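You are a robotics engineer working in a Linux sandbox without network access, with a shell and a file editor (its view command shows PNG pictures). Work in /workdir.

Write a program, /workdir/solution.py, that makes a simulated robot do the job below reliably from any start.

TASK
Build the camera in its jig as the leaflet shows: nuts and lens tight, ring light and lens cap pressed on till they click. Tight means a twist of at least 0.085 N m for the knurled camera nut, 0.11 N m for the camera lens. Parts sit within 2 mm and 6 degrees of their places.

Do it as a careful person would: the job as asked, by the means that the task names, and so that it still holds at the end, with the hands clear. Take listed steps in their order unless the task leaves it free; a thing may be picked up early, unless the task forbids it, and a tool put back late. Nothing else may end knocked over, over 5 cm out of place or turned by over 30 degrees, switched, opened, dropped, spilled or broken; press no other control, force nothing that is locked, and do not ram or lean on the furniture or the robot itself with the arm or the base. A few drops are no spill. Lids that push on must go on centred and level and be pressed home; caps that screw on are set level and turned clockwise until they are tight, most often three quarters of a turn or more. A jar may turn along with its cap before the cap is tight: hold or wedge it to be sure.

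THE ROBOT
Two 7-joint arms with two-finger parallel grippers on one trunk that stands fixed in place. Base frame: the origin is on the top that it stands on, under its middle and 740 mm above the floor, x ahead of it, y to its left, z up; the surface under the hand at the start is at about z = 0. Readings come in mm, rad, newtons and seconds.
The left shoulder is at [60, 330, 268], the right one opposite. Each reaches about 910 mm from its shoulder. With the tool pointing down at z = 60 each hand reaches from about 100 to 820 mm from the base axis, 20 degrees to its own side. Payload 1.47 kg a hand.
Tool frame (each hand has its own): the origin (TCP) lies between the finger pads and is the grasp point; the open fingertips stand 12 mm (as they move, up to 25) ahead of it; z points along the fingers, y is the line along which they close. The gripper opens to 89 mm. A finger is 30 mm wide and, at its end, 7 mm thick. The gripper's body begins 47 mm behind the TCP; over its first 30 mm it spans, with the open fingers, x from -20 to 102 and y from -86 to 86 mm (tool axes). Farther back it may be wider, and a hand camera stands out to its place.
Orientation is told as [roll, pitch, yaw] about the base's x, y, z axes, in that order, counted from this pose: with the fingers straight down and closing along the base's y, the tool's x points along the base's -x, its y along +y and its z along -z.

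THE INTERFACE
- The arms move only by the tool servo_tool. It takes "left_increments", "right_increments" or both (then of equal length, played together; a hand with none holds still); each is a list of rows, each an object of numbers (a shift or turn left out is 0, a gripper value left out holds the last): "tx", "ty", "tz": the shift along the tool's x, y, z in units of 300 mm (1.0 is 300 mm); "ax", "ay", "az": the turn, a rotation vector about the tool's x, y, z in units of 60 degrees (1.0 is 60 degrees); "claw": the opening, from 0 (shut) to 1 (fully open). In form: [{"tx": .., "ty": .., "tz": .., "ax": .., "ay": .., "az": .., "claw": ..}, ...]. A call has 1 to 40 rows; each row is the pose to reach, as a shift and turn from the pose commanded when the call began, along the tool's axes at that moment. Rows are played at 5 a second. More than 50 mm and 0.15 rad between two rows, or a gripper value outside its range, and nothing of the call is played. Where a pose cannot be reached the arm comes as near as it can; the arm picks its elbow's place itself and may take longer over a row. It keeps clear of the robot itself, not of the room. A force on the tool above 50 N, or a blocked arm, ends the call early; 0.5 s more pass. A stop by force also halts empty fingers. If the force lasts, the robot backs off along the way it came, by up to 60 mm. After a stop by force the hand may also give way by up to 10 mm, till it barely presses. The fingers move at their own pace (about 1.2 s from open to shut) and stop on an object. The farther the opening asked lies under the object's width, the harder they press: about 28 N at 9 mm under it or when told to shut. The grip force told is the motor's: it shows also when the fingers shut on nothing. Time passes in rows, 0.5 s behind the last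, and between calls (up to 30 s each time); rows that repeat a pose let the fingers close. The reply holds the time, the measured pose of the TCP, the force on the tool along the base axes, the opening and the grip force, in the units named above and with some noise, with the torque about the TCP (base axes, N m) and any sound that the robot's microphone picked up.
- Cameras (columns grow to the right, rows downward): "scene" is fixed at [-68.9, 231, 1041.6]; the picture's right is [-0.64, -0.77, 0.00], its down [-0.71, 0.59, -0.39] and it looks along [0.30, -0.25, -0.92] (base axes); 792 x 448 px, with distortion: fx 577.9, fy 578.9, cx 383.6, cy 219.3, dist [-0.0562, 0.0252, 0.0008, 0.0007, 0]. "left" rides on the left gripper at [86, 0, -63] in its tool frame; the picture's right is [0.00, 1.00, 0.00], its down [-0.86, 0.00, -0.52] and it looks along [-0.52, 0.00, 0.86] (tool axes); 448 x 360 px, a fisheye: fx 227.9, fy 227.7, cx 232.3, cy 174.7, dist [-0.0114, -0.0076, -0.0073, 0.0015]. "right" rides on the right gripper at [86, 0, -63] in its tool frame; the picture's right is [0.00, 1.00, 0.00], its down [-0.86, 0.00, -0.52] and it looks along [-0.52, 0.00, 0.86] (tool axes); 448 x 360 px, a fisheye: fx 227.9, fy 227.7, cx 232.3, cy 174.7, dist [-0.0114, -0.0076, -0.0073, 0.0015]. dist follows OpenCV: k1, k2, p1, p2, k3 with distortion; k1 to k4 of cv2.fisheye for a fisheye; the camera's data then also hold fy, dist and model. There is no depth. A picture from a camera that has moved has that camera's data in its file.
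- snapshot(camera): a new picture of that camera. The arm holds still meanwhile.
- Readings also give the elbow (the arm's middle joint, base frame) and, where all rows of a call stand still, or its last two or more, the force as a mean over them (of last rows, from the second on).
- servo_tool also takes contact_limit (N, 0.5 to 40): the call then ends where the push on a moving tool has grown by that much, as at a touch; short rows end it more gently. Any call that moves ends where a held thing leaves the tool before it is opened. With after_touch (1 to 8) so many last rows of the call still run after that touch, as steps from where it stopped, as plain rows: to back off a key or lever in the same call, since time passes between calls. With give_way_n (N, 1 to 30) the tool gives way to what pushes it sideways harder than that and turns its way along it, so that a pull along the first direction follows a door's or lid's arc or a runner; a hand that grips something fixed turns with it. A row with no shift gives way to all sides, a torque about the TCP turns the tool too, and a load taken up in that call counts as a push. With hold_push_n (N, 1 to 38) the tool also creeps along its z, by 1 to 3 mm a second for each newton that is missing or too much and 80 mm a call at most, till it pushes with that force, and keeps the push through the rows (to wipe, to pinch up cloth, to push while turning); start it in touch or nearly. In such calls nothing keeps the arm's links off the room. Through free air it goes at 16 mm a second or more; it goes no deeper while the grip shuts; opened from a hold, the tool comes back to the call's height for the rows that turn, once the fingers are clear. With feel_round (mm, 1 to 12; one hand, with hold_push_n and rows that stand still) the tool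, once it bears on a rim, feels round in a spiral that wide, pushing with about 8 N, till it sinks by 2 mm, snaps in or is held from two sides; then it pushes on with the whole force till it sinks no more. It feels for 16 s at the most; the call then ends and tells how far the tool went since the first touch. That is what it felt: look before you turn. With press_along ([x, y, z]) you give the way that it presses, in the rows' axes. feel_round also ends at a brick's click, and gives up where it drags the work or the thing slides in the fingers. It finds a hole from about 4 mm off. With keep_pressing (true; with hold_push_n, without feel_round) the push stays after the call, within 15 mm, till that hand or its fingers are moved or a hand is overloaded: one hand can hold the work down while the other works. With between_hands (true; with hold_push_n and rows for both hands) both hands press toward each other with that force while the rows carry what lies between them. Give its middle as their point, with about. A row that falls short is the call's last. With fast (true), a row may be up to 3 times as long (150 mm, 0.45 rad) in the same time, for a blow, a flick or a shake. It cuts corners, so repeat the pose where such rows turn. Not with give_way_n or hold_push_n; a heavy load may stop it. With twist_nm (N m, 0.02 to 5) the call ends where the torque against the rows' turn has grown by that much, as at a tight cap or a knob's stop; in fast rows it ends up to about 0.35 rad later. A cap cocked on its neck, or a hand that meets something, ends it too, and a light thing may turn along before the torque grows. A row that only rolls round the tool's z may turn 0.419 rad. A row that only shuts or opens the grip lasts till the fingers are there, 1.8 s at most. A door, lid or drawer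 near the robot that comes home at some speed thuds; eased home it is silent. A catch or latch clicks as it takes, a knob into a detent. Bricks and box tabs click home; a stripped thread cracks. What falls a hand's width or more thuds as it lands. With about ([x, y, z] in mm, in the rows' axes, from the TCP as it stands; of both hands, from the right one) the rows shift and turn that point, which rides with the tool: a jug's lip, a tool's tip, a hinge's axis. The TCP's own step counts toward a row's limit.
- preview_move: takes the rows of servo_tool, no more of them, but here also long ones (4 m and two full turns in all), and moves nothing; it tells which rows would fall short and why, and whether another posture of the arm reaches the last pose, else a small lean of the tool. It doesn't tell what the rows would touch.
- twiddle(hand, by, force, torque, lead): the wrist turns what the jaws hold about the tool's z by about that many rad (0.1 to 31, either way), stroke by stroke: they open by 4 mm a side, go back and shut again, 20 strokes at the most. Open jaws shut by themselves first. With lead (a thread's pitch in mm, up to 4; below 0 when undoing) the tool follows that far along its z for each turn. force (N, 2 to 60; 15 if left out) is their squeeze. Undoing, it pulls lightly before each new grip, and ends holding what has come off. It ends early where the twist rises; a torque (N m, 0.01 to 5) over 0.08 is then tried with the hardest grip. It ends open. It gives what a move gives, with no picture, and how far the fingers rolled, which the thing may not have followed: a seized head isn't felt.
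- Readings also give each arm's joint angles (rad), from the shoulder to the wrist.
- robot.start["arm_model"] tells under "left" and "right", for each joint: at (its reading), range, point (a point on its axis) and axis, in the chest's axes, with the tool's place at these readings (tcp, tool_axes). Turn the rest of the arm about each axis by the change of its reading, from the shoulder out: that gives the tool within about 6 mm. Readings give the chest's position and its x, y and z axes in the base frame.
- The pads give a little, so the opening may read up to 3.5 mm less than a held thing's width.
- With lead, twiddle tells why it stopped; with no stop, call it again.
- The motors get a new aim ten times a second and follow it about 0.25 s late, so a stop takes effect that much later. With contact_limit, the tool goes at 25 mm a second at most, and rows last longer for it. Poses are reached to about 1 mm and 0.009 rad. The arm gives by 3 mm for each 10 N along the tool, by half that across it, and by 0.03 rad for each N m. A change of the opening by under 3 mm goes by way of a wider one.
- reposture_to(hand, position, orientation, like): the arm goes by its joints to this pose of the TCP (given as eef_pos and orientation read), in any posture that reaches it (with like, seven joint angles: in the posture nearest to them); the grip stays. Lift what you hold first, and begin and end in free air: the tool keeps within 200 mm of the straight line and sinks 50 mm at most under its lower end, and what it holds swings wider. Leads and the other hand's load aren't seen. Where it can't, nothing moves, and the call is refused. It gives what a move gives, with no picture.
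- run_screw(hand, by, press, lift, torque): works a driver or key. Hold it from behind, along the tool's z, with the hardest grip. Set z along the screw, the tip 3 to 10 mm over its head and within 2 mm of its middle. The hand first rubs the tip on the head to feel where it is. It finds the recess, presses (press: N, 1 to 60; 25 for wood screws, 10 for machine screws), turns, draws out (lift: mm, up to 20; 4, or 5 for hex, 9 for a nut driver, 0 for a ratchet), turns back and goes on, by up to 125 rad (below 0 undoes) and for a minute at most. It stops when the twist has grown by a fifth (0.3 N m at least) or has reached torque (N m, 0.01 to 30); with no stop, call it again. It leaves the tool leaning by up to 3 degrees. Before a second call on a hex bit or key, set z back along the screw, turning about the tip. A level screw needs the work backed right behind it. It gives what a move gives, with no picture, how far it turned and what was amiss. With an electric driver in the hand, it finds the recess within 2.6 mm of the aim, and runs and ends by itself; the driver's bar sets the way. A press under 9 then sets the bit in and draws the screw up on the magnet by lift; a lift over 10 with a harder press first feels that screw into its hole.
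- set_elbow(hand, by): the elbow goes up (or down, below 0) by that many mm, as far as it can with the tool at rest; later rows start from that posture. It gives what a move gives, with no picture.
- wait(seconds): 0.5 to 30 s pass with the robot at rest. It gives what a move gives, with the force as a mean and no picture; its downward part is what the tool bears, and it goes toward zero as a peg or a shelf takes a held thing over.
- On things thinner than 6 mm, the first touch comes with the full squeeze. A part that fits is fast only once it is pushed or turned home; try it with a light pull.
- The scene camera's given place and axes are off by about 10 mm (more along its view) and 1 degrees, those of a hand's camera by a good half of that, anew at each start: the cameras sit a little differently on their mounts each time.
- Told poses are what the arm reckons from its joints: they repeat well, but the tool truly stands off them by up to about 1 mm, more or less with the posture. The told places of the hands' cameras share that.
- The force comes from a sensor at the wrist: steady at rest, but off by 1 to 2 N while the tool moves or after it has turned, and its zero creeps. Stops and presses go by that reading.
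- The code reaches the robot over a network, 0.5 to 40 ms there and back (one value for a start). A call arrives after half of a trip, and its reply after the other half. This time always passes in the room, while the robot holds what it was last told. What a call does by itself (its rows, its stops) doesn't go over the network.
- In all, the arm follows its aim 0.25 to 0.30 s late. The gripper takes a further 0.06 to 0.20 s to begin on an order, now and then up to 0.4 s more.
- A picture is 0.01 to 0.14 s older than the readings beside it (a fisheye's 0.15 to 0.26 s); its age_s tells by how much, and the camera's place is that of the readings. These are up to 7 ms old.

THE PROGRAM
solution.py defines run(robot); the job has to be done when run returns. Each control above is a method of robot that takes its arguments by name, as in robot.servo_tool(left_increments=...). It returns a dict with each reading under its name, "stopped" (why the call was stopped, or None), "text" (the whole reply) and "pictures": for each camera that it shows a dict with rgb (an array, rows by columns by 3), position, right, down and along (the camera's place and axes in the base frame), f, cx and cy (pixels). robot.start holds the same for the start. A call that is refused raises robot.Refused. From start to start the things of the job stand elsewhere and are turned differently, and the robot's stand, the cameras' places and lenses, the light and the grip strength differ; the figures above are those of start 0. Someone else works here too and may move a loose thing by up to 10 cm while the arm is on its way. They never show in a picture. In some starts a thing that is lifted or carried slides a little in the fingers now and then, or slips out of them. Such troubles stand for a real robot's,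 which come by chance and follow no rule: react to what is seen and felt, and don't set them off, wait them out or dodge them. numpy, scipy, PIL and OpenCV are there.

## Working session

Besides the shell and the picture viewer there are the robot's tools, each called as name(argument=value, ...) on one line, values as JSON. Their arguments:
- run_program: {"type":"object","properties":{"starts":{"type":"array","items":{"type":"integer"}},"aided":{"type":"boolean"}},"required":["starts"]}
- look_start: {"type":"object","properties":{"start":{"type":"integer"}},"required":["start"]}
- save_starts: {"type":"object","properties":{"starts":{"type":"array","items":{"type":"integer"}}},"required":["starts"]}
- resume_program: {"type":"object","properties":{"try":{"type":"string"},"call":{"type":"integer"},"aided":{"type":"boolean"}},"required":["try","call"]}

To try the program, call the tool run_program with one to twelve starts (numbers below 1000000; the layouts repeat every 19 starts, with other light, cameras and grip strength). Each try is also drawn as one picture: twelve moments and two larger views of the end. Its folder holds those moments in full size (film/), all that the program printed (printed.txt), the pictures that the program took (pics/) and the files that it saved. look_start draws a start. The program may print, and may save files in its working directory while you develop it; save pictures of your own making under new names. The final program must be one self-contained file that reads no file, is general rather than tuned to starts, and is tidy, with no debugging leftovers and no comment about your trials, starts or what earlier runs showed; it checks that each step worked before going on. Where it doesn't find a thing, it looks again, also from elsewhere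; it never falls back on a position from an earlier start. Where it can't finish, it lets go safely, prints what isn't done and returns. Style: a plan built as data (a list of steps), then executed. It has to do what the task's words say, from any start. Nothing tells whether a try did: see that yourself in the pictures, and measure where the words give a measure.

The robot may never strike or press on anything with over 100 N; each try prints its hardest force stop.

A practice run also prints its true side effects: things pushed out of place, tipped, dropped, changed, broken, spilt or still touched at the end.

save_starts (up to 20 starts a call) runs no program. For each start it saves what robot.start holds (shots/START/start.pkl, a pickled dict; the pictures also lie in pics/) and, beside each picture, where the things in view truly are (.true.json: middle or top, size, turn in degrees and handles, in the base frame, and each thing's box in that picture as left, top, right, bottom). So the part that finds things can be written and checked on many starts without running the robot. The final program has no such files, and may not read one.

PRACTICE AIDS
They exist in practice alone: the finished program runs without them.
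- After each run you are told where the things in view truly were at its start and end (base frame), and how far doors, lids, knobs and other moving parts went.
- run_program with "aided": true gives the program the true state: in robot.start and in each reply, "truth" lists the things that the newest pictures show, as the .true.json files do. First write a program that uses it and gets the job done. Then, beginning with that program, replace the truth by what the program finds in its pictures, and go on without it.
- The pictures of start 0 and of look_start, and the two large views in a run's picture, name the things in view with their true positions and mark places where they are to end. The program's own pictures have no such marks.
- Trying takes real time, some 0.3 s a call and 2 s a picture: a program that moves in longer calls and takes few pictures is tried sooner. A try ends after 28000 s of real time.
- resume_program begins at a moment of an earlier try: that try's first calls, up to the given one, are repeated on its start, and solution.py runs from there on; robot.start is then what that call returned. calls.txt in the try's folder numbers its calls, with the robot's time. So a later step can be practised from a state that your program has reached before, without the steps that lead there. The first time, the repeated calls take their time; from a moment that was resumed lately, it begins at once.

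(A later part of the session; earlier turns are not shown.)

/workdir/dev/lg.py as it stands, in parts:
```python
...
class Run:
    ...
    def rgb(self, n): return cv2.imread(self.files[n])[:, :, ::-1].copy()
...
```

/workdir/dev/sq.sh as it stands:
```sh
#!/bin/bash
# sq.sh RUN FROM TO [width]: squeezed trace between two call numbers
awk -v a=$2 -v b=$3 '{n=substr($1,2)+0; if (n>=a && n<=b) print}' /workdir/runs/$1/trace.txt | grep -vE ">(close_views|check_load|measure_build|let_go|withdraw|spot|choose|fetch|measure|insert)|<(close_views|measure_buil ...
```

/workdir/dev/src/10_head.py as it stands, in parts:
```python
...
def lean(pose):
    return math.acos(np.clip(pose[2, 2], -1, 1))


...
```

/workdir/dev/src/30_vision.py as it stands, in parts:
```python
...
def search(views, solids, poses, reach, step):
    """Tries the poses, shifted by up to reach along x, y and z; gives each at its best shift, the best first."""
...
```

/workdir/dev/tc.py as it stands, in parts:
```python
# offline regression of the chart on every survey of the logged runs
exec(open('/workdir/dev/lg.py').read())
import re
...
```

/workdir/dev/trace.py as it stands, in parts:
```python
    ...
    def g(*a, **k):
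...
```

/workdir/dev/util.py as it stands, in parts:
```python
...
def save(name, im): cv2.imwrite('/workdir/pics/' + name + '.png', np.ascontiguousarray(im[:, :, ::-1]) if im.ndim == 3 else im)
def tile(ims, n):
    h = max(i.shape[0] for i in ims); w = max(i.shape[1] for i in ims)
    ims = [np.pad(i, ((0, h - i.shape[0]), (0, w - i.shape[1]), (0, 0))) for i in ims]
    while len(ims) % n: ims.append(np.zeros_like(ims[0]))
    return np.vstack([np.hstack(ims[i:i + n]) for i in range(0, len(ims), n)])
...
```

```bash
cd /workdir/dev; cat > pk.py <<'EOF'
# table of pick-up attempts: pk.py BATCH [part filter]
import re, glob, sys, numpy as np
for f in sorted(glob.glob(f'/workdir/runs/{sys.argv[1]}_*/trace.txt')):
    L = open(f).read().split('\n'); inj = False; out = []
    for i, l in enumerate(L):
        if 'STEP' in l: inj = False
        if 'INJECTED' in l or 'left the tool' in l: inj = True
        if '>pick_up' in l and inj and re.search(sys.argv[2] if len(sys.argv) > 2 else '', l):
            m = re.search(r'Move\(([\d.]+) (\w)\w+ w([\d.]+) grasp\[([^\]]*)\] toollean(\d+)/(\d+) .*?lean(\d+)\) (\w+) ?\w*@\[([^\]]*)\] lean(\d+)(?: true\[([^\]]*)\]/(\w+) err\[([^\]]*)\])?', l)
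            S = []; res = 'ok'
            for x in L[i + 1:]:
                if '!pick_up' in x: res = 'FAIL ' + x.split('the ')[1][8:15]; break
                if re.search(r'\] *>', x): break
                s = re.search(r'\.servo \w \d+ +(\{.*?\})? *\[([^\]]*)\] \[[^\]]*\] F \[([^\]]*)\] gap ([\d.]+) ([\d.]+)', x)
                if s: S.append((float(s[2].split()[2]), float(s[3].split()[2]), float(s[4]), float(s[5])))
            k = next((j for j, s in enumerate(S) if s[3] > 8), len(S) - 1); g = np.array(m[4].split(), float); p = np.array(m[9].split(), float)
            nxt = next((x for x in L[i + 1:] if re.search(r'\] *!|>let_go', x)), '')
            out.append(f"  {l.split()[0][1:]} {m[8][:3]} z{p[2]:.1f} lean{m[10]}/{m[12]} tool{m[5]} g{g[:3].round(0)} | before z{S[k-1][0]:.1f} F{S[k-1][1]:.0f} | after z{S[k][0]:.1f} F{S[k][1]:.0f} gap{S[k][2]:.1f} | {res} {'' if res != 'ok' else nxt.split(']')[-1].strip()[-28:]}")
    print(f.split('/')[-2]); print('\n'.join(out))
EOF
python pk.py 028 board | sed -E 's/ +/ /g'
```

```text
028_start38
 119 pow z20.9 lean17/17 tool17 g[ 0. 0. 21.] | before z41.5 F2 | after z42.5 F7 gap48.0 | ok >let_go left
 310 sen z17.5 lean10/10 tool13 g[ 0. 0. 21.] | before z39.4 F9 | after z42.9 F13 gap42.0 | FAIL did not 
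 372 sen z18.8 lean11/10 tool0 g[ 0. 0. 21.] | before z39.8 F7 | after z43.4 F15 gap42.0 | FAIL did not 
 434 sen z17.7 lean10/10 tool11 g[ 0. 0. 21.] | before z39.5 F12 | after z43.3 F19 gap42.0 | FAIL did not 
 495 sen z17.9 lean10/10 tool12 g[ 0. 0. 23.] | before z41.2 F-0 | after z43.4 F3 gap42.0 | FAIL did not 
 554 sen z18.4 lean11/10 tool0 g[ 0. 0. 21.] | before z39.3 F4 | after z42.9 F9 gap42.0 | FAIL did not 
 616 sen z19.1 lean8/10 tool11 g[ 0. 0. 23.] | before z42.4 F0 | after z44.0 F7 gap42.0 | FAIL did not 
 674 sen z17.4 lean11/10 tool11 g[ 0. 0. 23.] | before z40.0 F0 | after z43.3 F7 gap42.0 | FAIL did not 
 739 sen z18.5 lean9/10 tool11 g[ 0. 9. 21.] | before z37.7 F3 | after z41.4 F9 gap42.0 | FAIL did not 
 809 sen z17.6 lean10/10 tool11 g[ 0. 9. 21.] | before z37.6 F7 | after z41.2 F11 gap42.0 | FAIL did not 
028_start39
 120 pow z0.5 lean0/0 tool0 g[ 0. 0. 21.] | before z21.7 F3 | after z25.8 F15 gap37.8 | FAIL did not 
 196 pow z-0.3 lean0/0 tool0 g[ 0. 0. 21.] | before z20.9 F16 | after z25.5 F2 gap37.8 | FAIL did not 
 257 pow z0.7 lean0/0 tool0 g[ 0. 0. 21.] | before z21.9 F4 | after z23.3 F-0 gap56.6 | FAIL m was s 
 313 pow z-1.3 lean0/0 tool0 g[-27. 0. 21.] | before z20.8 F22 | after z20.5 F26 gap59.7 | FAIL was st 
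 348 pow z-0.4 lean0/0 tool0 g[ 0. 0. 21.] | before z21.6 F4 | after z25.5 F15 gap37.8 | FAIL did not 
 404 pow z0.4 lean0/0 tool0 g[ 0. 0. 21.] | before z21.5 F0 | after z25.5 F10 gap37.8 | FAIL did not 
 466 pow z-0.5 lean0/0 tool0 g[ 0. 0. 21.] | before z21.4 F9 | after z25.7 F25 gap37.8 | FAIL did not 
 524 pow z0.9 lean0/0 tool0 g[ 0. 0. 21.] | before z21.4 F4 | after z25.5 F14 gap37.8 | FAIL did not 
 588 pow z-0.6 lean0/0 tool0 g[ 0. 0. 21.] | before z21.2 F12 | after z25.6 F26 gap37.8 | FAIL did not 
028_start40
 117 pow z12.3 lean16/16 tool16 g[ 0. 0. 18.] | before z30.4 F1 | after z31.5 F5 gap47.9 | ok >let_go left
 395 sen z16.2 lean0/0 tool0 g[ 0. 0. 21.] | before z37.6 F5 | after z41.1 F11 gap42.0 | FAIL did not 
 458 sen z17.1 lean0/0 tool0 g[ 0. 0. 21.] | before z37.9 F0 | after z41.4 F14 gap42.0 | FAIL did not 
 522 sen z16.1 lean0/0 tool0 g[ 0. 0. 21.] | before z37.7 F11 | after z41.1 F21 gap42.0 | FAIL did not 
 585 sen z15.7 lean0/0 tool0 g[ 0. 0. 21.] | before z37.5 F5 | after z41.2 F13 gap42.0 | FAIL did not 
 647 sen z16.1 lean0/0 tool0 g[ 0. 0. 21.] | before z37.6 F5 | after z41.2 F8 gap42.0 | FAIL did not 
 706 sen z16.8 lean0/0 tool0 g[ 0. 0. 21.] | before z37.8 F3 | after z41.3 F11 gap42.0 | FAIL did not 
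 769 sen z16.3 lean0/0 tool0 g[ 0. 0. 21.] | before z37.9 F3 | after z41.3 F14 gap42.0 | FAIL did not 
 827 sen z15.8 lean0/0 tool0 g[ 0. 0. 21.] | before z37.6 F4 | after z41.4 F11 gap42.0 | FAIL did not 
 889 sen z16.0 lean0/0 tool0 g[ 0. 0. 21.] | before z37.4 F4 | after z41.2 F9 gap42.0 | FAIL did not 
028_start41
 120 pow z-0.8 lean0/0 tool0 g[ 0. 5. 23.] | before z22.2 F0 | after z25.3 F8 gap38.1 | FAIL did not 
 182 pow z0.5 lean0/0 tool0 g[ 0. 5. 21.] | before z21.8 F3 | after z25.9 F14 gap38.1 | FAIL did not 
 240 pow z-0.0 lean0/0 tool0 g[ 0. 5. 21.] | before z21.1 F6 | after z25.4 F17 gap38.1 | FAIL did not 
 303 pow z-0.2 lean0/0 tool0 g[ 0. 17. 21.] | before z21.4 F10 | after z26.3 F21 gap25.2 | FAIL did not 
 368 pow z0.5 lean0/0 tool0 g[ 0. 5. 21.] | before z21.9 F2 | after z26.0 F12 gap38.1 | FAIL did not 
 427 pow z0.2 lean0/0 tool0 g[ 0. 5. 21.] | before z22.0 F10 | after z25.9 F22 gap38.1 | FAIL did not 
 492 pow z0.2 lean0/0 tool0 g[ 0. 5. 21.] | before z22.0 F4 | after z26.2 F13 gap38.1 | FAIL did not 
 556 pow z-1.0 lean0/0 tool0 g[ 0. 17. 21.] | before z20.8 F16 | after z26.0 F24 gap25.2 | FAIL did not 
 619 pow z-0.6 lean0/0 tool0 g[-17. 0. 21.] | before z20.8 F9 | after z25.9 F19 gap12.9 | FAIL did not 
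028_start42
 157 pow z21.4 lean0/0 tool0 g[ 0. 0. 21.] | before z42.7 F3 | after z43.7 F4 gap43.9 | FAIL did not 
 215 pow z19.9 lean3/4 tool0 g[ 0. 0. 18.] | before z38.3 F1 | after z42.7 F7 gap32.4 | FAIL did not 
 275 pow z20.6 lean4/4 tool0 g[ 0. 0. 21.] | before z66.3 F0 | after z44.2 F3 gap56.0 | FAIL met som 
 330 pow z21.1 lean3/4 tool0 g[ 0. 0. 18.] | before z39.8 F0 | after z39.7 F2 gap48.0 | ok >let_go left
 589 sen z11.3 lean11/11 tool10 g[ 0. 0. 21.] | before z32.4 F0 | after z36.1 F8 gap42.0 | FAIL did not 
 647 sen z11.3 lean11/11 tool10 g[ 0. 0. 21.] | before z31.9 F0 | after z33.0 F4 gap48.0 | ok pose is now the measured one
 716 sen z11.8 lean6/20 tool18 g[ 0. 0. 18.] | before z29.9 F-0 | after z29.9 F0 gap48.0 | ok or board slid in the fingers
028_start43
 117 pow z11.5 lean180/180 tool10 g[ -3. 0. -19.] | before z30.2 F-0 | after z31.5 F5 gap48.0 | ok >let_go right
 154 pow z11.1 lean180/180 tool10 g[ -0. -3. -19.] | before z30.4 F0 | after z30.5 F0 gap48.0 | ok >let_go right
 189 pow z12.3 lean180/180 tool10 g[ 3. 0. -19.] | before z30.9 F0 | after z31.0 F0 gap48.0 | ok >let_go left
 219 pow z12.0 lean180/180 tool10 g[ 3. 0. -19.] | before z31.0 F0 | after z31.1 F0 gap48.0 | ok >let_go left
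 293 pow z12.6 lean180/180 tool10 g[ -0. -3. -19.] | before z31.5 F0 | after z31.6 F0 gap48.0 | ok >let_go left
 324 pow z11.4 lean180/180 tool70 g[ -0. -23. -17.] | before z28.7 F0 | after z28.7 F0 gap48.0 | ok >let_go left
 355 pow z0.1 lean0/0 tool0 g[ 0. 0. 21.] | before z21.4 F4 | after z26.1 F18 gap13.2 | FAIL did not 
 413 pow z-0.1 lean0/0 tool0 g[ 0. 0. 21.] | before z21.3 F4 | after z26.4 F19 gap13.2 | FAIL did not 
 473 pow z0.1 lean0/0 tool0 g[ 0. 0. 21.] | before z21.6 F4 | after z25.4 F16 gap37.9 | FAIL did not 
 534 pow z0.6 lean0/0 tool0 g[ 0. 0. 21.] | before z21.6 F2 | after z26.4 F14 gap13.2 | FAIL did not 
 592 pow z-0.1 lean0/0 tool0 g[ 0. 0. 21.] | before z21.2 F4 | after z25.5 F14 gap37.9 | FAIL did not 
 652 pow z0.3 lean0/0 tool0 g[ 0. 0. 21.] | before z21.4 F4 | after z26.2 F24 gap13.2 | FAIL did not 
 712 pow z0.1 lean0/0 tool0 g[ 0. 0. 21.] | before z21.5 F3 | after z25.6 F14 gap37.9 | FAIL did not 
 772 pow z0.6 lean0/0 tool0 g[ 0. 0. 21.] | before z21.5 F4 | after z26.3 F16 gap13.2 | FAIL did not 
028_start44
 120 pow z14.2 lean21/21 tool20 g[ 0. 0. 18.] | before z31.2 F0 | after z32.2 F3 gap48.1 | ok >let_go left
028_start45
 116 pow z15.0 lean0/0 tool0 g[ 0. 0. 18.] | before z32.8 F0 | after z32.9 F0 gap47.9 | ok >let_go left
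 409 sen z18.1 lean10/10 tool10 g[-0. -5. 21.] | before z38.5 F8 | after z41.6 F13 gap42.0 | FAIL did not 
 467 sen z18.1 lean10/10 tool0 g[-0. -5. 21.] | before z38.0 F10 | after z42.1 F6 gap42.0 | FAIL did not 
 529 sen z17.3 lean10/10 tool11 g[-0. -5. 21.] | before z38.0 F14 | after z41.8 F27 gap42.0 | FAIL did not 
 598 sen z18.4 lean10/10 tool10 g[-0. -5. 21.] | before z38.8 F3 | after z41.6 F9 gap45.1 | ok or board slid in the fingers
 627 sen z0.4 lean0/0 tool0 g[ 0. 0. 21.] | before z22.0 F6 | after z25.8 F11 gap42.0 | FAIL did not 
 688 sen z0.9 lean0/0 tool0 g[ 0. 0. 21.] | before z22.1 F1 | after z27.0 F13 gap17.8 | FAIL did not 
 749 sen z-0.4 lean0/0 tool0 g[ 0. 0. 21.] | before z21.8 F7 | after z26.6 F14 gap17.8 | FAIL did not 
 816 sen z-1.4 lean0/0 tool0 g[ 0. 0. 21.] | before z182.7 F0 | after z22.0 F4 gap56.0 | FAIL met som 
028_start46
 117 pow z5.3 lean13/13 tool13 g[ 0. 5. 21.] | before z27.6 F6 | after z32.4 F16 gap38.1 | FAIL did not 
 179 pow z5.7 lean14/13 tool12 g[-0. -5. 21.] | before z25.2 F4 | after z26.3 F8 gap47.9 | ok d slipped out of the fingers
 221 pow z36.1 lean0/0 tool0 g[ 0. 0. 18.] | before z54.4 F-0 | after z54.5 F0 gap47.9 | ok >let_go right
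 436 sen z8.1 lean8/8 tool8 g[ 0. 0. 21.] | before z29.9 F12 | after z33.4 F15 gap42.2 | FAIL did not 
 498 sen z8.7 lean8/8 tool7 g[ 0. 0. 21.] | before z30.0 F9 | after z33.3 F27 gap42.2 | FAIL did not 
 560 sen z8.9 lean8/8 tool7 g[ 0. 0. 21.] | before z29.9 F5 | after z33.8 F15 gap42.2 | FAIL did not 
 619 sen z8.8 lean8/8 tool9 g[ 0. 0. 21.] | before z30.2 F5 | after z33.6 F9 gap42.2 | FAIL did not 
 682 sen z8.3 lean8/8 tool9 g[ 0. 0. 21.] | before z29.8 F11 | after z33.8 F8 gap42.2 | FAIL did not 
 750 sen z8.4 lean8/8 tool8 g[ 0. 0. 21.] | before z29.9 F10 | after z33.8 F6 gap42.2 | FAIL did not 
 811 sen z8.4 lean8/8 tool8 g[ 0. 0. 21.] | before z30.0 F8 | after z33.5 F13 gap42.2 | FAIL did not 
 881 sen z8.8 lean8/8 tool8 g[-22. 0. 23.] | before z31.4 F2 | after z32.4 F8 gap34.0 | FAIL did not 
 947 sen z9.2 lean0/0 tool0 g[-22. 0. 18.] | before z28.1 F0 | after z28.5 F2 gap47.9 | ok >let_go right
028_start47
 118 pow z7.2 lean6/6 tool7 g[ 0. 0. 21.] | before z28.9 F6 | after z33.9 F12 gap13.7 | FAIL did not 
 175 pow z8.4 lean6/6 tool6 g[ 0. 0. 21.] | before z30.0 F7 | after z33.5 F22 gap35.5 | FAIL did not 
 239 pow z7.2 lean5/6 tool5 g[-0. -5. 21.] | before z29.1 F6 | after z33.6 F12 gap37.9 | FAIL did not 
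 301 pow z7.5 lean5/6 tool6 g[ 0. 0. 21.] | before z29.0 F8 | after z34.5 F15 gap13.2 | FAIL did not 
 363 pow z8.2 lean5/5 tool0 g[ 0. 0. 21.] | before z29.5 F7 | after z33.9 F20 gap37.9 | FAIL did not 
 430 pow z3.7 lean0/0 tool0 g[ 0. 0. 21.] | before z26.1 F10 | after z26.5 F1 gap55.9 | FAIL m was s 
 494 pow z5.3 lean0/0 tool0 g[ 0. 0. 21.] | before z26.9 F7 | after z31.2 F18 gap37.9 | FAIL did not 
 556 pow z5.1 lean0/0 tool0 g[ 5. -0. 21.] | before z26.6 F11 | after z32.1 F23 gap16.1 | FAIL did not 
 625 pow z4.0 lean0/0 tool0 g[ 0. 0. 21.] | before z26.2 F9 | after z30.6 F16 gap37.9 | FAIL did not 
028_start48
 124 pow z5.1 lean11/11 tool12 g[ -0. -12. 23.] | before z29.6 F-0 | after z33.9 F8 gap25.0 | FAIL did not 
 187 pow z4.7 lean11/11 tool11 g[ 0. 0. 21.] | before z24.6 F0 | after z25.7 F3 gap48.0 | ok >let_go left
 380 sen z0.1 lean0/0 tool0 g[ 0. 0. 21.] | before z21.8 F10 | after z25.4 F18 gap42.1 | FAIL did not 
 441 sen z1.7 lean0/0 tool0 g[ 0. 0. 21.] | before z22.8 F0 | after z25.6 F6 gap42.1 | FAIL did not 
 499 sen z-0.1 lean0/0 tool0 g[ 0. 0. 21.] | before z21.7 F8 | after z25.6 F18 gap42.1 | FAIL did not 
 561 sen z0.1 lean0/0 tool0 g[ 0. 0. 21.] | before z21.8 F8 | after z25.5 F18 gap42.1 | FAIL did not 
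 625 sen z0.8 lean0/0 tool0 g[ 0. 0. 21.] | before z22.0 F3 | after z25.4 F10 gap42.1 | FAIL did not 
 682 sen z0.3 lean0/0 tool0 g[ 0. 0. 21.] | before z21.7 F7 | after z25.7 F16 gap42.1 | FAIL did not 
 747 sen z0.3 lean0/0 tool0 g[ 0. 0. 21.] | before z21.9 F5 | after z25.7 F14 gap42.1 | FAIL did not 
 805 sen z-0.5 lean0/0 tool0 g[ 0. 0. 21.] | before z21.5 F12 | after z25.5 F21 gap42.1 | FAIL did not 
 867 sen z0.6 lean0/0 tool0 g[ 0. 0. 21.] | before z22.1 F0 | after z25.6 F10 gap42.1 | FAIL did not 
028_start49
 123 pow z15.1 lean19/20 tool20 g[ 0. 0. 21.] | before z35.5 F2 | after z35.4 F6 gap47.9 | ok >let_go right
 324 sen z13.2 lean11/11 tool11 g[ 0. 0. 21.] | before z33.7 F3 | after z35.5 F5 gap44.9 | ok or board slid in the fingers
 358 sen z-0.4 lean0/0 tool0 g[ 0. 0. 21.] | before z21.5 F17 | after z25.0 F26 gap41.9 | FAIL did not 
 419 sen z-0.6 lean0/0 tool0 g[ 0. 0. 21.] | before z21.3 F12 | after z25.1 F21 gap41.9 | FAIL did not 
 483 sen z0.6 lean0/0 tool0 g[ 0. 0. 21.] | before z21.8 F3 | after z25.5 F15 gap41.9 | FAIL did not 
 543 sen z0.2 lean0/0 tool0 g[ 0. 0. 21.] | before z21.8 F6 | after z25.1 F20 gap41.9 | FAIL did not 
 604 sen z-0.2 lean0/0 tool0 g[ 0. 0. 21.] | before z21.6 F8 | after z25.5 F18 gap41.9 | FAIL did not 
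 665 sen z0.3 lean0/0 tool0 g[-27. 0. 21.] | before z21.8 F5 | after z26.7 F20 gap18.2 | FAIL did not 
 724 sen z0.3 lean0/0 tool0 g[ 0. 0. 21.] | before z21.6 F12 | after z25.0 F25 gap41.9 | FAIL did not 
 785 sen z-0.5 lean0/0 tool0 g[-22. 0. 21.] | before z21.5 F12 | after z26.7 F27 gap18.2 | FAIL did not 
```

```bash
cd /workdir/dev
cat > hl.sh <<'EOF'
#!/bin/bash
# high-level view of a trace: hl.sh RUN FROM TO [width]
awk -v a=${2:-0} -v b=${3:-99999} '{n=substr($1,2)+0; if (n>=a && n<=b) print}' /workdir/runs/$1/trace.txt | grep -E "STEP|\] *!|INJECTED|<choose|<find_again|<measure |left the tool|REFUSED|out of reach|Trace|Error|>rest_load|>put_down|>survey|align" | grep -vE '!(fetch|insert|close_views|measure|spot|start_afresh|free_hands) ' | sed -E 's/ from \[[^]]*\]//; s/ +/ /g; s/-?0\. /0 /g; s/([0-9]\.[0-9])[0-9]/\1/g; s/align .* d \[/align d[/' | cut -c1-${4:-190}
EOF
./hl.sh 028_start44 200 480; echo; ./hl.sh 028_start42 80 160; echo; ./hl.sh 028_start42 560 900
```

```text
[218 406s] <choose (Move(1.8 left w12 grasp[ 4.0 -1.0 31.5 14.3 -1.8 164.4] toollean10/10 goal[330 390 0 0 0 15.] lean0) False) 4s
[224 413s] <measure (spacer@[243.7 304.6 5.3 0 0 0 ] lean0 true[244.0, 304.0, 13.0]/0 err[0 1. 0.] True) 
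[230 423s] >put_down left [330 390 0 0 0 15.]
[238 436s] <choose (Move(1.1 left w12 grasp[ 0 0 31.9 0 0 180 ] toollean0/0 goal[324.0 11.1 36.6 0 0 -74.9] lean0) True) 1s
[244 442s] <measure (spacer@[329.8 390.2 0.6 0 0 15. ] lean0 true[330.0, 390.0, 8.0]/0 err[0 0 1.] True) 1s
[255 459s] align d[-0.0 0.2 0.1] match 0.5
[255 459s] align d[ 0.1 -0.3 0 ] match 0.5
[268 477s] align d[0.8 0.2 0 ] match 0.4
[268 477s] ==================== STEP 2 <spacer(-19, 19)>
[269 477s] <choose (Move(2.8 left w12 grasp[ 4.0 7.0 30.4 -20.9 -12.0 -118.5] toollean20/20 goal[180 565. 0 0 0 0.] lean0) False) 4s
[274 490s] !find_again the spacer is not where it was last seen
[274 490s] >survey 3.1
[318 598s] <choose (Move(1.6 left w12 grasp[ 0 0 31.9 0 0 -105. ] toollean0/0 goal[ 286.0 49.1 36.6 0 0 -149.9] lean0) True) 1s
[323 605s] <find_again spacer@[188.1 487.7 -4. -0.1 19.4 0.0] lean19 true[297.0, 13.0, 42.0]/90 err[-106. 475. -38.] 41s
[323 605s] <measure (spacer@[188.1 487.7 -4. -0.1 19.4 0 ] lean19 true[297.0, 13.0, 42.0]/90 err[-106. 475. -38.] False) 42s
[324 605s] <choose (Move(2.7 left w12 grasp[ 0 0 31.9 0 0 -120 ] toollean19/0 goal[ 286.0 49.1 36.6 0 0 -134.9] lean0) True) 
[329 639s] <find_again spacer@[224.1 484.4 -4.2 -13.5 16.1 -0.3] lean21 true[297.0, 13.0, 42.0]/90 err[-71. 473. -39.] 
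[329 639s] <measure (spacer@[224.1 484.4 -4.2 -13.1 16.4 2.2] lean21 true[297.0, 13.0, 42.0]/90 err[-71. 473. -39.] False) 2s
[330 639s] <choose (Move(3.5 left w12 grasp[ -6.3 -6.3 34.4 0 0 -135. ] toollean21/0 goal[286.0 49.1 36.6 0 0 -89.9] lean0) True) 1s
[335 646s] !find_again the spacer is not where it was last seen
[335 646s] >survey 3.1
[377 721s] >survey 4.0
[419 796s] >survey 2.2
[460 871s] <choose (Move(4.5 right w12 grasp[ -1.1 1.9 36.9 20.9 -12.0 118.5] toollean20/20 goal[ 230 -535. 0 0 0 -0.] lean0) False) 4s
[465 907s] !find_again the spacer is not where it was last seen
[465 907s] >survey 3.1

[84 154s] <measure (power board@[426.9 241.5 15.0 0 0 -1.5 ] lean0 true[428.0, 241.0, 21.0]/0 err[-1. 1. -0.] True) 1s
[93 168s] INJECTED power board [406.6 141.1 66.9 0.0 -0.0 -0.8]
[109 188s] !find_again the power board is not where it was last seen
[109 188s] >survey 3.1
[151 295s] <choose (Move(3.2 left w48 grasp[ 0 0 20.7 0 0 90 ] toollean0/0 goal[354.9 -19.7 35. 0 0 0.3] lean0) True) 
[157 302s] <measure (power board@[408.0 147.2 21.4 0 0 -1.4] lean0 true[408.0, 147.0, 27.0]/0 err[0 0 0.] True) 1s

[565 1026s] INJECTED sensor board [406.7 111.6 66.9 0.1 0.0 0.6]
[581 1048s] <find_again sensor board@[409.4 115.5 11.0 9.9 -0.2 1.2] lean10 true[410.0, 114.0, 14.0]/11 err[-1. 1. 0.] 2s
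[583 1057s] <choose (Move(4.0 right w48 grasp[ 0 0 20.7 0 0 -90 ] toollean10/0 goal[354.9 -19.7 52.6 0 0 0.3] lean0) True) 
[589 1066s] <measure (sensor board@[409.9 114.6 11.3 11.0 -0.1 0.0] lean11 true[410.0, 114.0, 14.0]/11 err[0 0 0.] True) 1s
[595 1076s] !pick_up the fingers did not close on the sensor board
[599 1081s] >survey 3.1
[641 1146s] <choose (Move(4.1 left w48 grasp[ 0 0 20.7 0 0 180 ] toollean10/0 goal[354.9 -19.7 52.6 0 0 0.3] lean0) True) 
[647 1153s] <measure (sensor board@[410.4 114.5 11.3 10.4 -0.8 0.9 ] lean11 true[410.0, 114.0, 14.0]/11 err[0 0 0.] True) 1s
[658 1168s] align d[-0.3 -0.3 0.0] match 0.7
[658 1168s] align d[ 0.4 0.1 -0.0] match 0.4
[674 1189s] .servo l 9 [324.7 -19.8 110.9] [ 0.0 0.0 -3.1] F [-2.7 -2.6 0.5] gap 0.0 16.4 stopped in row 7 (left hand): the held thing left the tool; the commanded pose is now the measured o
[688 1205s] <find_again sensor board@[ 318.3 -110.0 12.7 -120.8 120.3 13.0] lean168 true[318.0, -110.0, 11.0]/20 err[ 0 1. -1.] 4s
[690 1223s] <choose (Move(3.4 right w48 grasp[ -3.4 0 -18.8 0 -170 0 ] toollean2/10 goal[ 355. -235. 11.1 -173.8 -46.5 0 ] lean180) False) 7s
[695 1231s] <find_again sensor board@[ 318.0 -107.9 11.0 8.1 -0.9 -0.3] lean8 true[318.0, -110.0, 11.0]/20 err[0 2. 3.] 85s
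[695 1231s] <measure (sensor board@[ 318.0 -107.9 11.0 -1.5 -12.7 179.1] lean8 true[318.0, -110.0, 11.0]/20 err[0 2. 3.] False) 86s
[697 1266s] <choose (Move(3.7 right w48 grasp[ 0 0 18.2 0 0 -90 ] toollean8/0 goal[ 354.9 -19.7 52.6 0 0 -179.6] lean0) True) 1s
[702 1276s] <find_again sensor board@[ 317.9 -109.0 8.1 -112.3 113.3 25.2] lean154 true[318.0, -110.0, 11.0]/20 err[0 2. -6.] 110s
[702 1276s] <measure (sensor board@[ 317.9 -109.0 8.1 -112.3 113.3 25.2] lean154 true[318.0, -110.0, 11.0]/20 err[0 2. -6.] False) 111s
[704 1311s] <choose (Move(4.2 right w48 grasp[ 0 0 -19.1 0 180 0 ] toollean26/0 goal[ 355. -235. 11.1 -173.8 -46.5 0 ] lean180) False) 11s
[709 1330s] <find_again sensor board@[ 318.0 -109.2 9.8 17.5 -1.2 -0.2] lean18 true[318.0, -110.0, 11.0]/20 err[0 0 2.] 121s
[709 1330s] <measure (sensor board@[ 318.0 -109.2 9.8 -1.9 -27.4 177.6] lean18 true[318.0, -110.0, 11.0]/20 err[0 0 2.] False) 123s
[710 1330s] <choose (Move(4.9 right w48 grasp[ 0 0 18.2 0 0 -90 ] toollean18/0 goal[ 354.9 -19.7 52.6 0 0 -179.6] lean0) True) 1s
[715 1365s] <find_again sensor board@[ 317.7 -108.7 11.8 5.6 -0.3 0.0] lean6 true[318.0, -110.0, 11.0]/20 err[0 1. 4.] 142s
[716 1365s] <measure (sensor board@[ 317.7 -108.7 11.8 0.5 8.8 -179.7 ] lean6 true[318.0, -110.0, 11.0]/20 err[0 1. 4.] True) 145s
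[728 1411s] align d[0.1 0.5 0.0] match 0.3
[728 1411s] !check_load the sensor board slid in the fingers
[728 1411s] >rest_load right
[736 1423s] !rest_load no free place for the sensor board was in reach
[740 1427s] >survey 3.1
[782 1475s] <choose (None False) 6s
[795 1523s] !find_again the sensor board is not where it was last seen
[795 1523s] >survey 3.1
[835 1596s] >survey 4.0
[877 1672s] >survey 2.2
```

```bash
cd /workdir/dev; ./hl.sh 028_start44 150 218; ./sq.sh 028_start42 728 738; cat > vw.py <<'EOF'
# vw.py RUN:n[,n..] ... -> pics/a.png
exec(open('/workdir/dev/lg.py').read())
ims = []
for a in sys.argv[1:]:
    name, ns = a.split(':'); R = Run(name)
    for n in map(int, ns.split(',')):
        n = min(R.info, key=lambda k: abs(k - n)); im = R.rgb(n); cv2.putText(im, f'{name[-2:]}:{n}', (5, 18), 0, .6, (255, 0, 255), 2); ims.append(im)
save('a', tile(ims, 4))
EOF
grep -E "INJECTED|>find_again" ../runs/028_start44/trace.txt | head -4 | sed -E 's/ +/ /g' | cut -c1-200; python vw.py 028_start42:103,106,109,157,693,695,713,715
```

```text
[151 255s] <measure (spacer@[212.4 211.6 5.3 0 0 0 ] lean0 true[212.0, 212.0, 13.0]/0 err[ 0 0 0.] True) 2s
[159 270s] INJECTED spacer [317.4 7.0 103. 0 0 -24.5]
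[176 298s] <find_again spacer@[328.6 58.6 24.1 67.3 70.5 -67.3 ] lean90 true[300.0, 16.0, 42.0]/90 err[ 29. 35. -18.] 74s
[176 298s] <choose (None False) 17s
[176 298s] >survey 3.1
[218 406s] <choose (Move(1.8 left w12 grasp[ 4.0 -1.0 31.5 14.3 -1.8 164.4] toollean10/10 goal[330 390 0 0 0 15.] lean0) False) 4s
[728 1411s] align (v728) from [ 355.6 -19.88 92.27 0 -0.18 -179.59] to [ 355.71 -19.36 92.3 1.94 2.7 -178.89] d [0.1 0.52 0.03] match 0.32
[728 1411s] !check_load the sensor board slid in the fingers
[728 1411s] !insert the sensor board slid in the fingers
[728 1411s] >start_afresh 
[728 1411s] >free_hands 
[728 1411s] >rest_load right
[730 1412s] .servo r 3 [355.8 -19.5 126.9] [0 0 1.58] F [ 0.2 0.3 -0.2] gap 48.0 22.1 
[731 1415s] .servo r 40 {'contact_limit': 5} [355.8 -19.1 104.5] [0 0 1.58] F [-0.2 0.1 -0.1] gap 48.0 22.5 stopped in row 10 (right hand): FORCE
[732 1416s] .servo r 2 [356.1 -19.1 105.7] [0 0 1.58] F [-0.4 -0.2 0.1] gap 48.0 22.8 
[733 1419s] .servo r 34 {'contact_limit': 5} [356. -19.6 80.3] [0 0 1.58] F [ 0.2 0.5 -0.5] gap 48.0 22.1 stopped in row 11 (right hand): FORCE
[734 1420s] .servo r 2 [355.5 -19.1 82.5] [0 0 1.58] F [-0.2 0.6 -0.7] gap 48.0 22.2 
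[735 1421s] .servo r 25 {'contact_limit': 5} [356.1 -19.4 79.9] [0 0 1.58] F [-0.4 0.8 -0.2] gap 48.0 22.5 stopped in row 3 (right hand): FORCE
[736 1423s] .servo r 3 [356.1 -19.4 80 ] [0 0 1.58] F [-0.1 -0.1 0.3] gap 56.0 0.0 
[736 1423s] !rest_load no free place for the sensor board was in reach
[736 1423s] !free_hands no free place for the sensor board was in reach
[736 1423s] !start_afresh no free place for the sensor board was in reach
[736 1423s] >start_afresh 
[736 1423s] >free_hands 
[737 1424s] .servo r 3 [356.1 -19.4 80 ] [0 0 1.58] F [ 0.1 -0.1 0.3] gap 64.0 0.0 
[97 171s] INJECTED power board [366.14 253.43 66.18 0.24 -0.19 -0.03]
[113 192s] >find_again power board@[363.09 225.7 78.26 0. -0.29 0.09] lean0 true[367.0, 257.0, 19.0]/21 err[ -4. -31. 65.] (v107 v110 v113)
[159 270s] INJECTED spacer [317.4 7.07 103. 0. -0. -24.51]
[176 298s] >find_again spacer@[321.58 -16.68 113.05 0.16 -0.13 -27.15] lean0 true[300.0, 16.0, 42.0]/90 err[ 22. -33. 79.] (v170 v173 v176)
```

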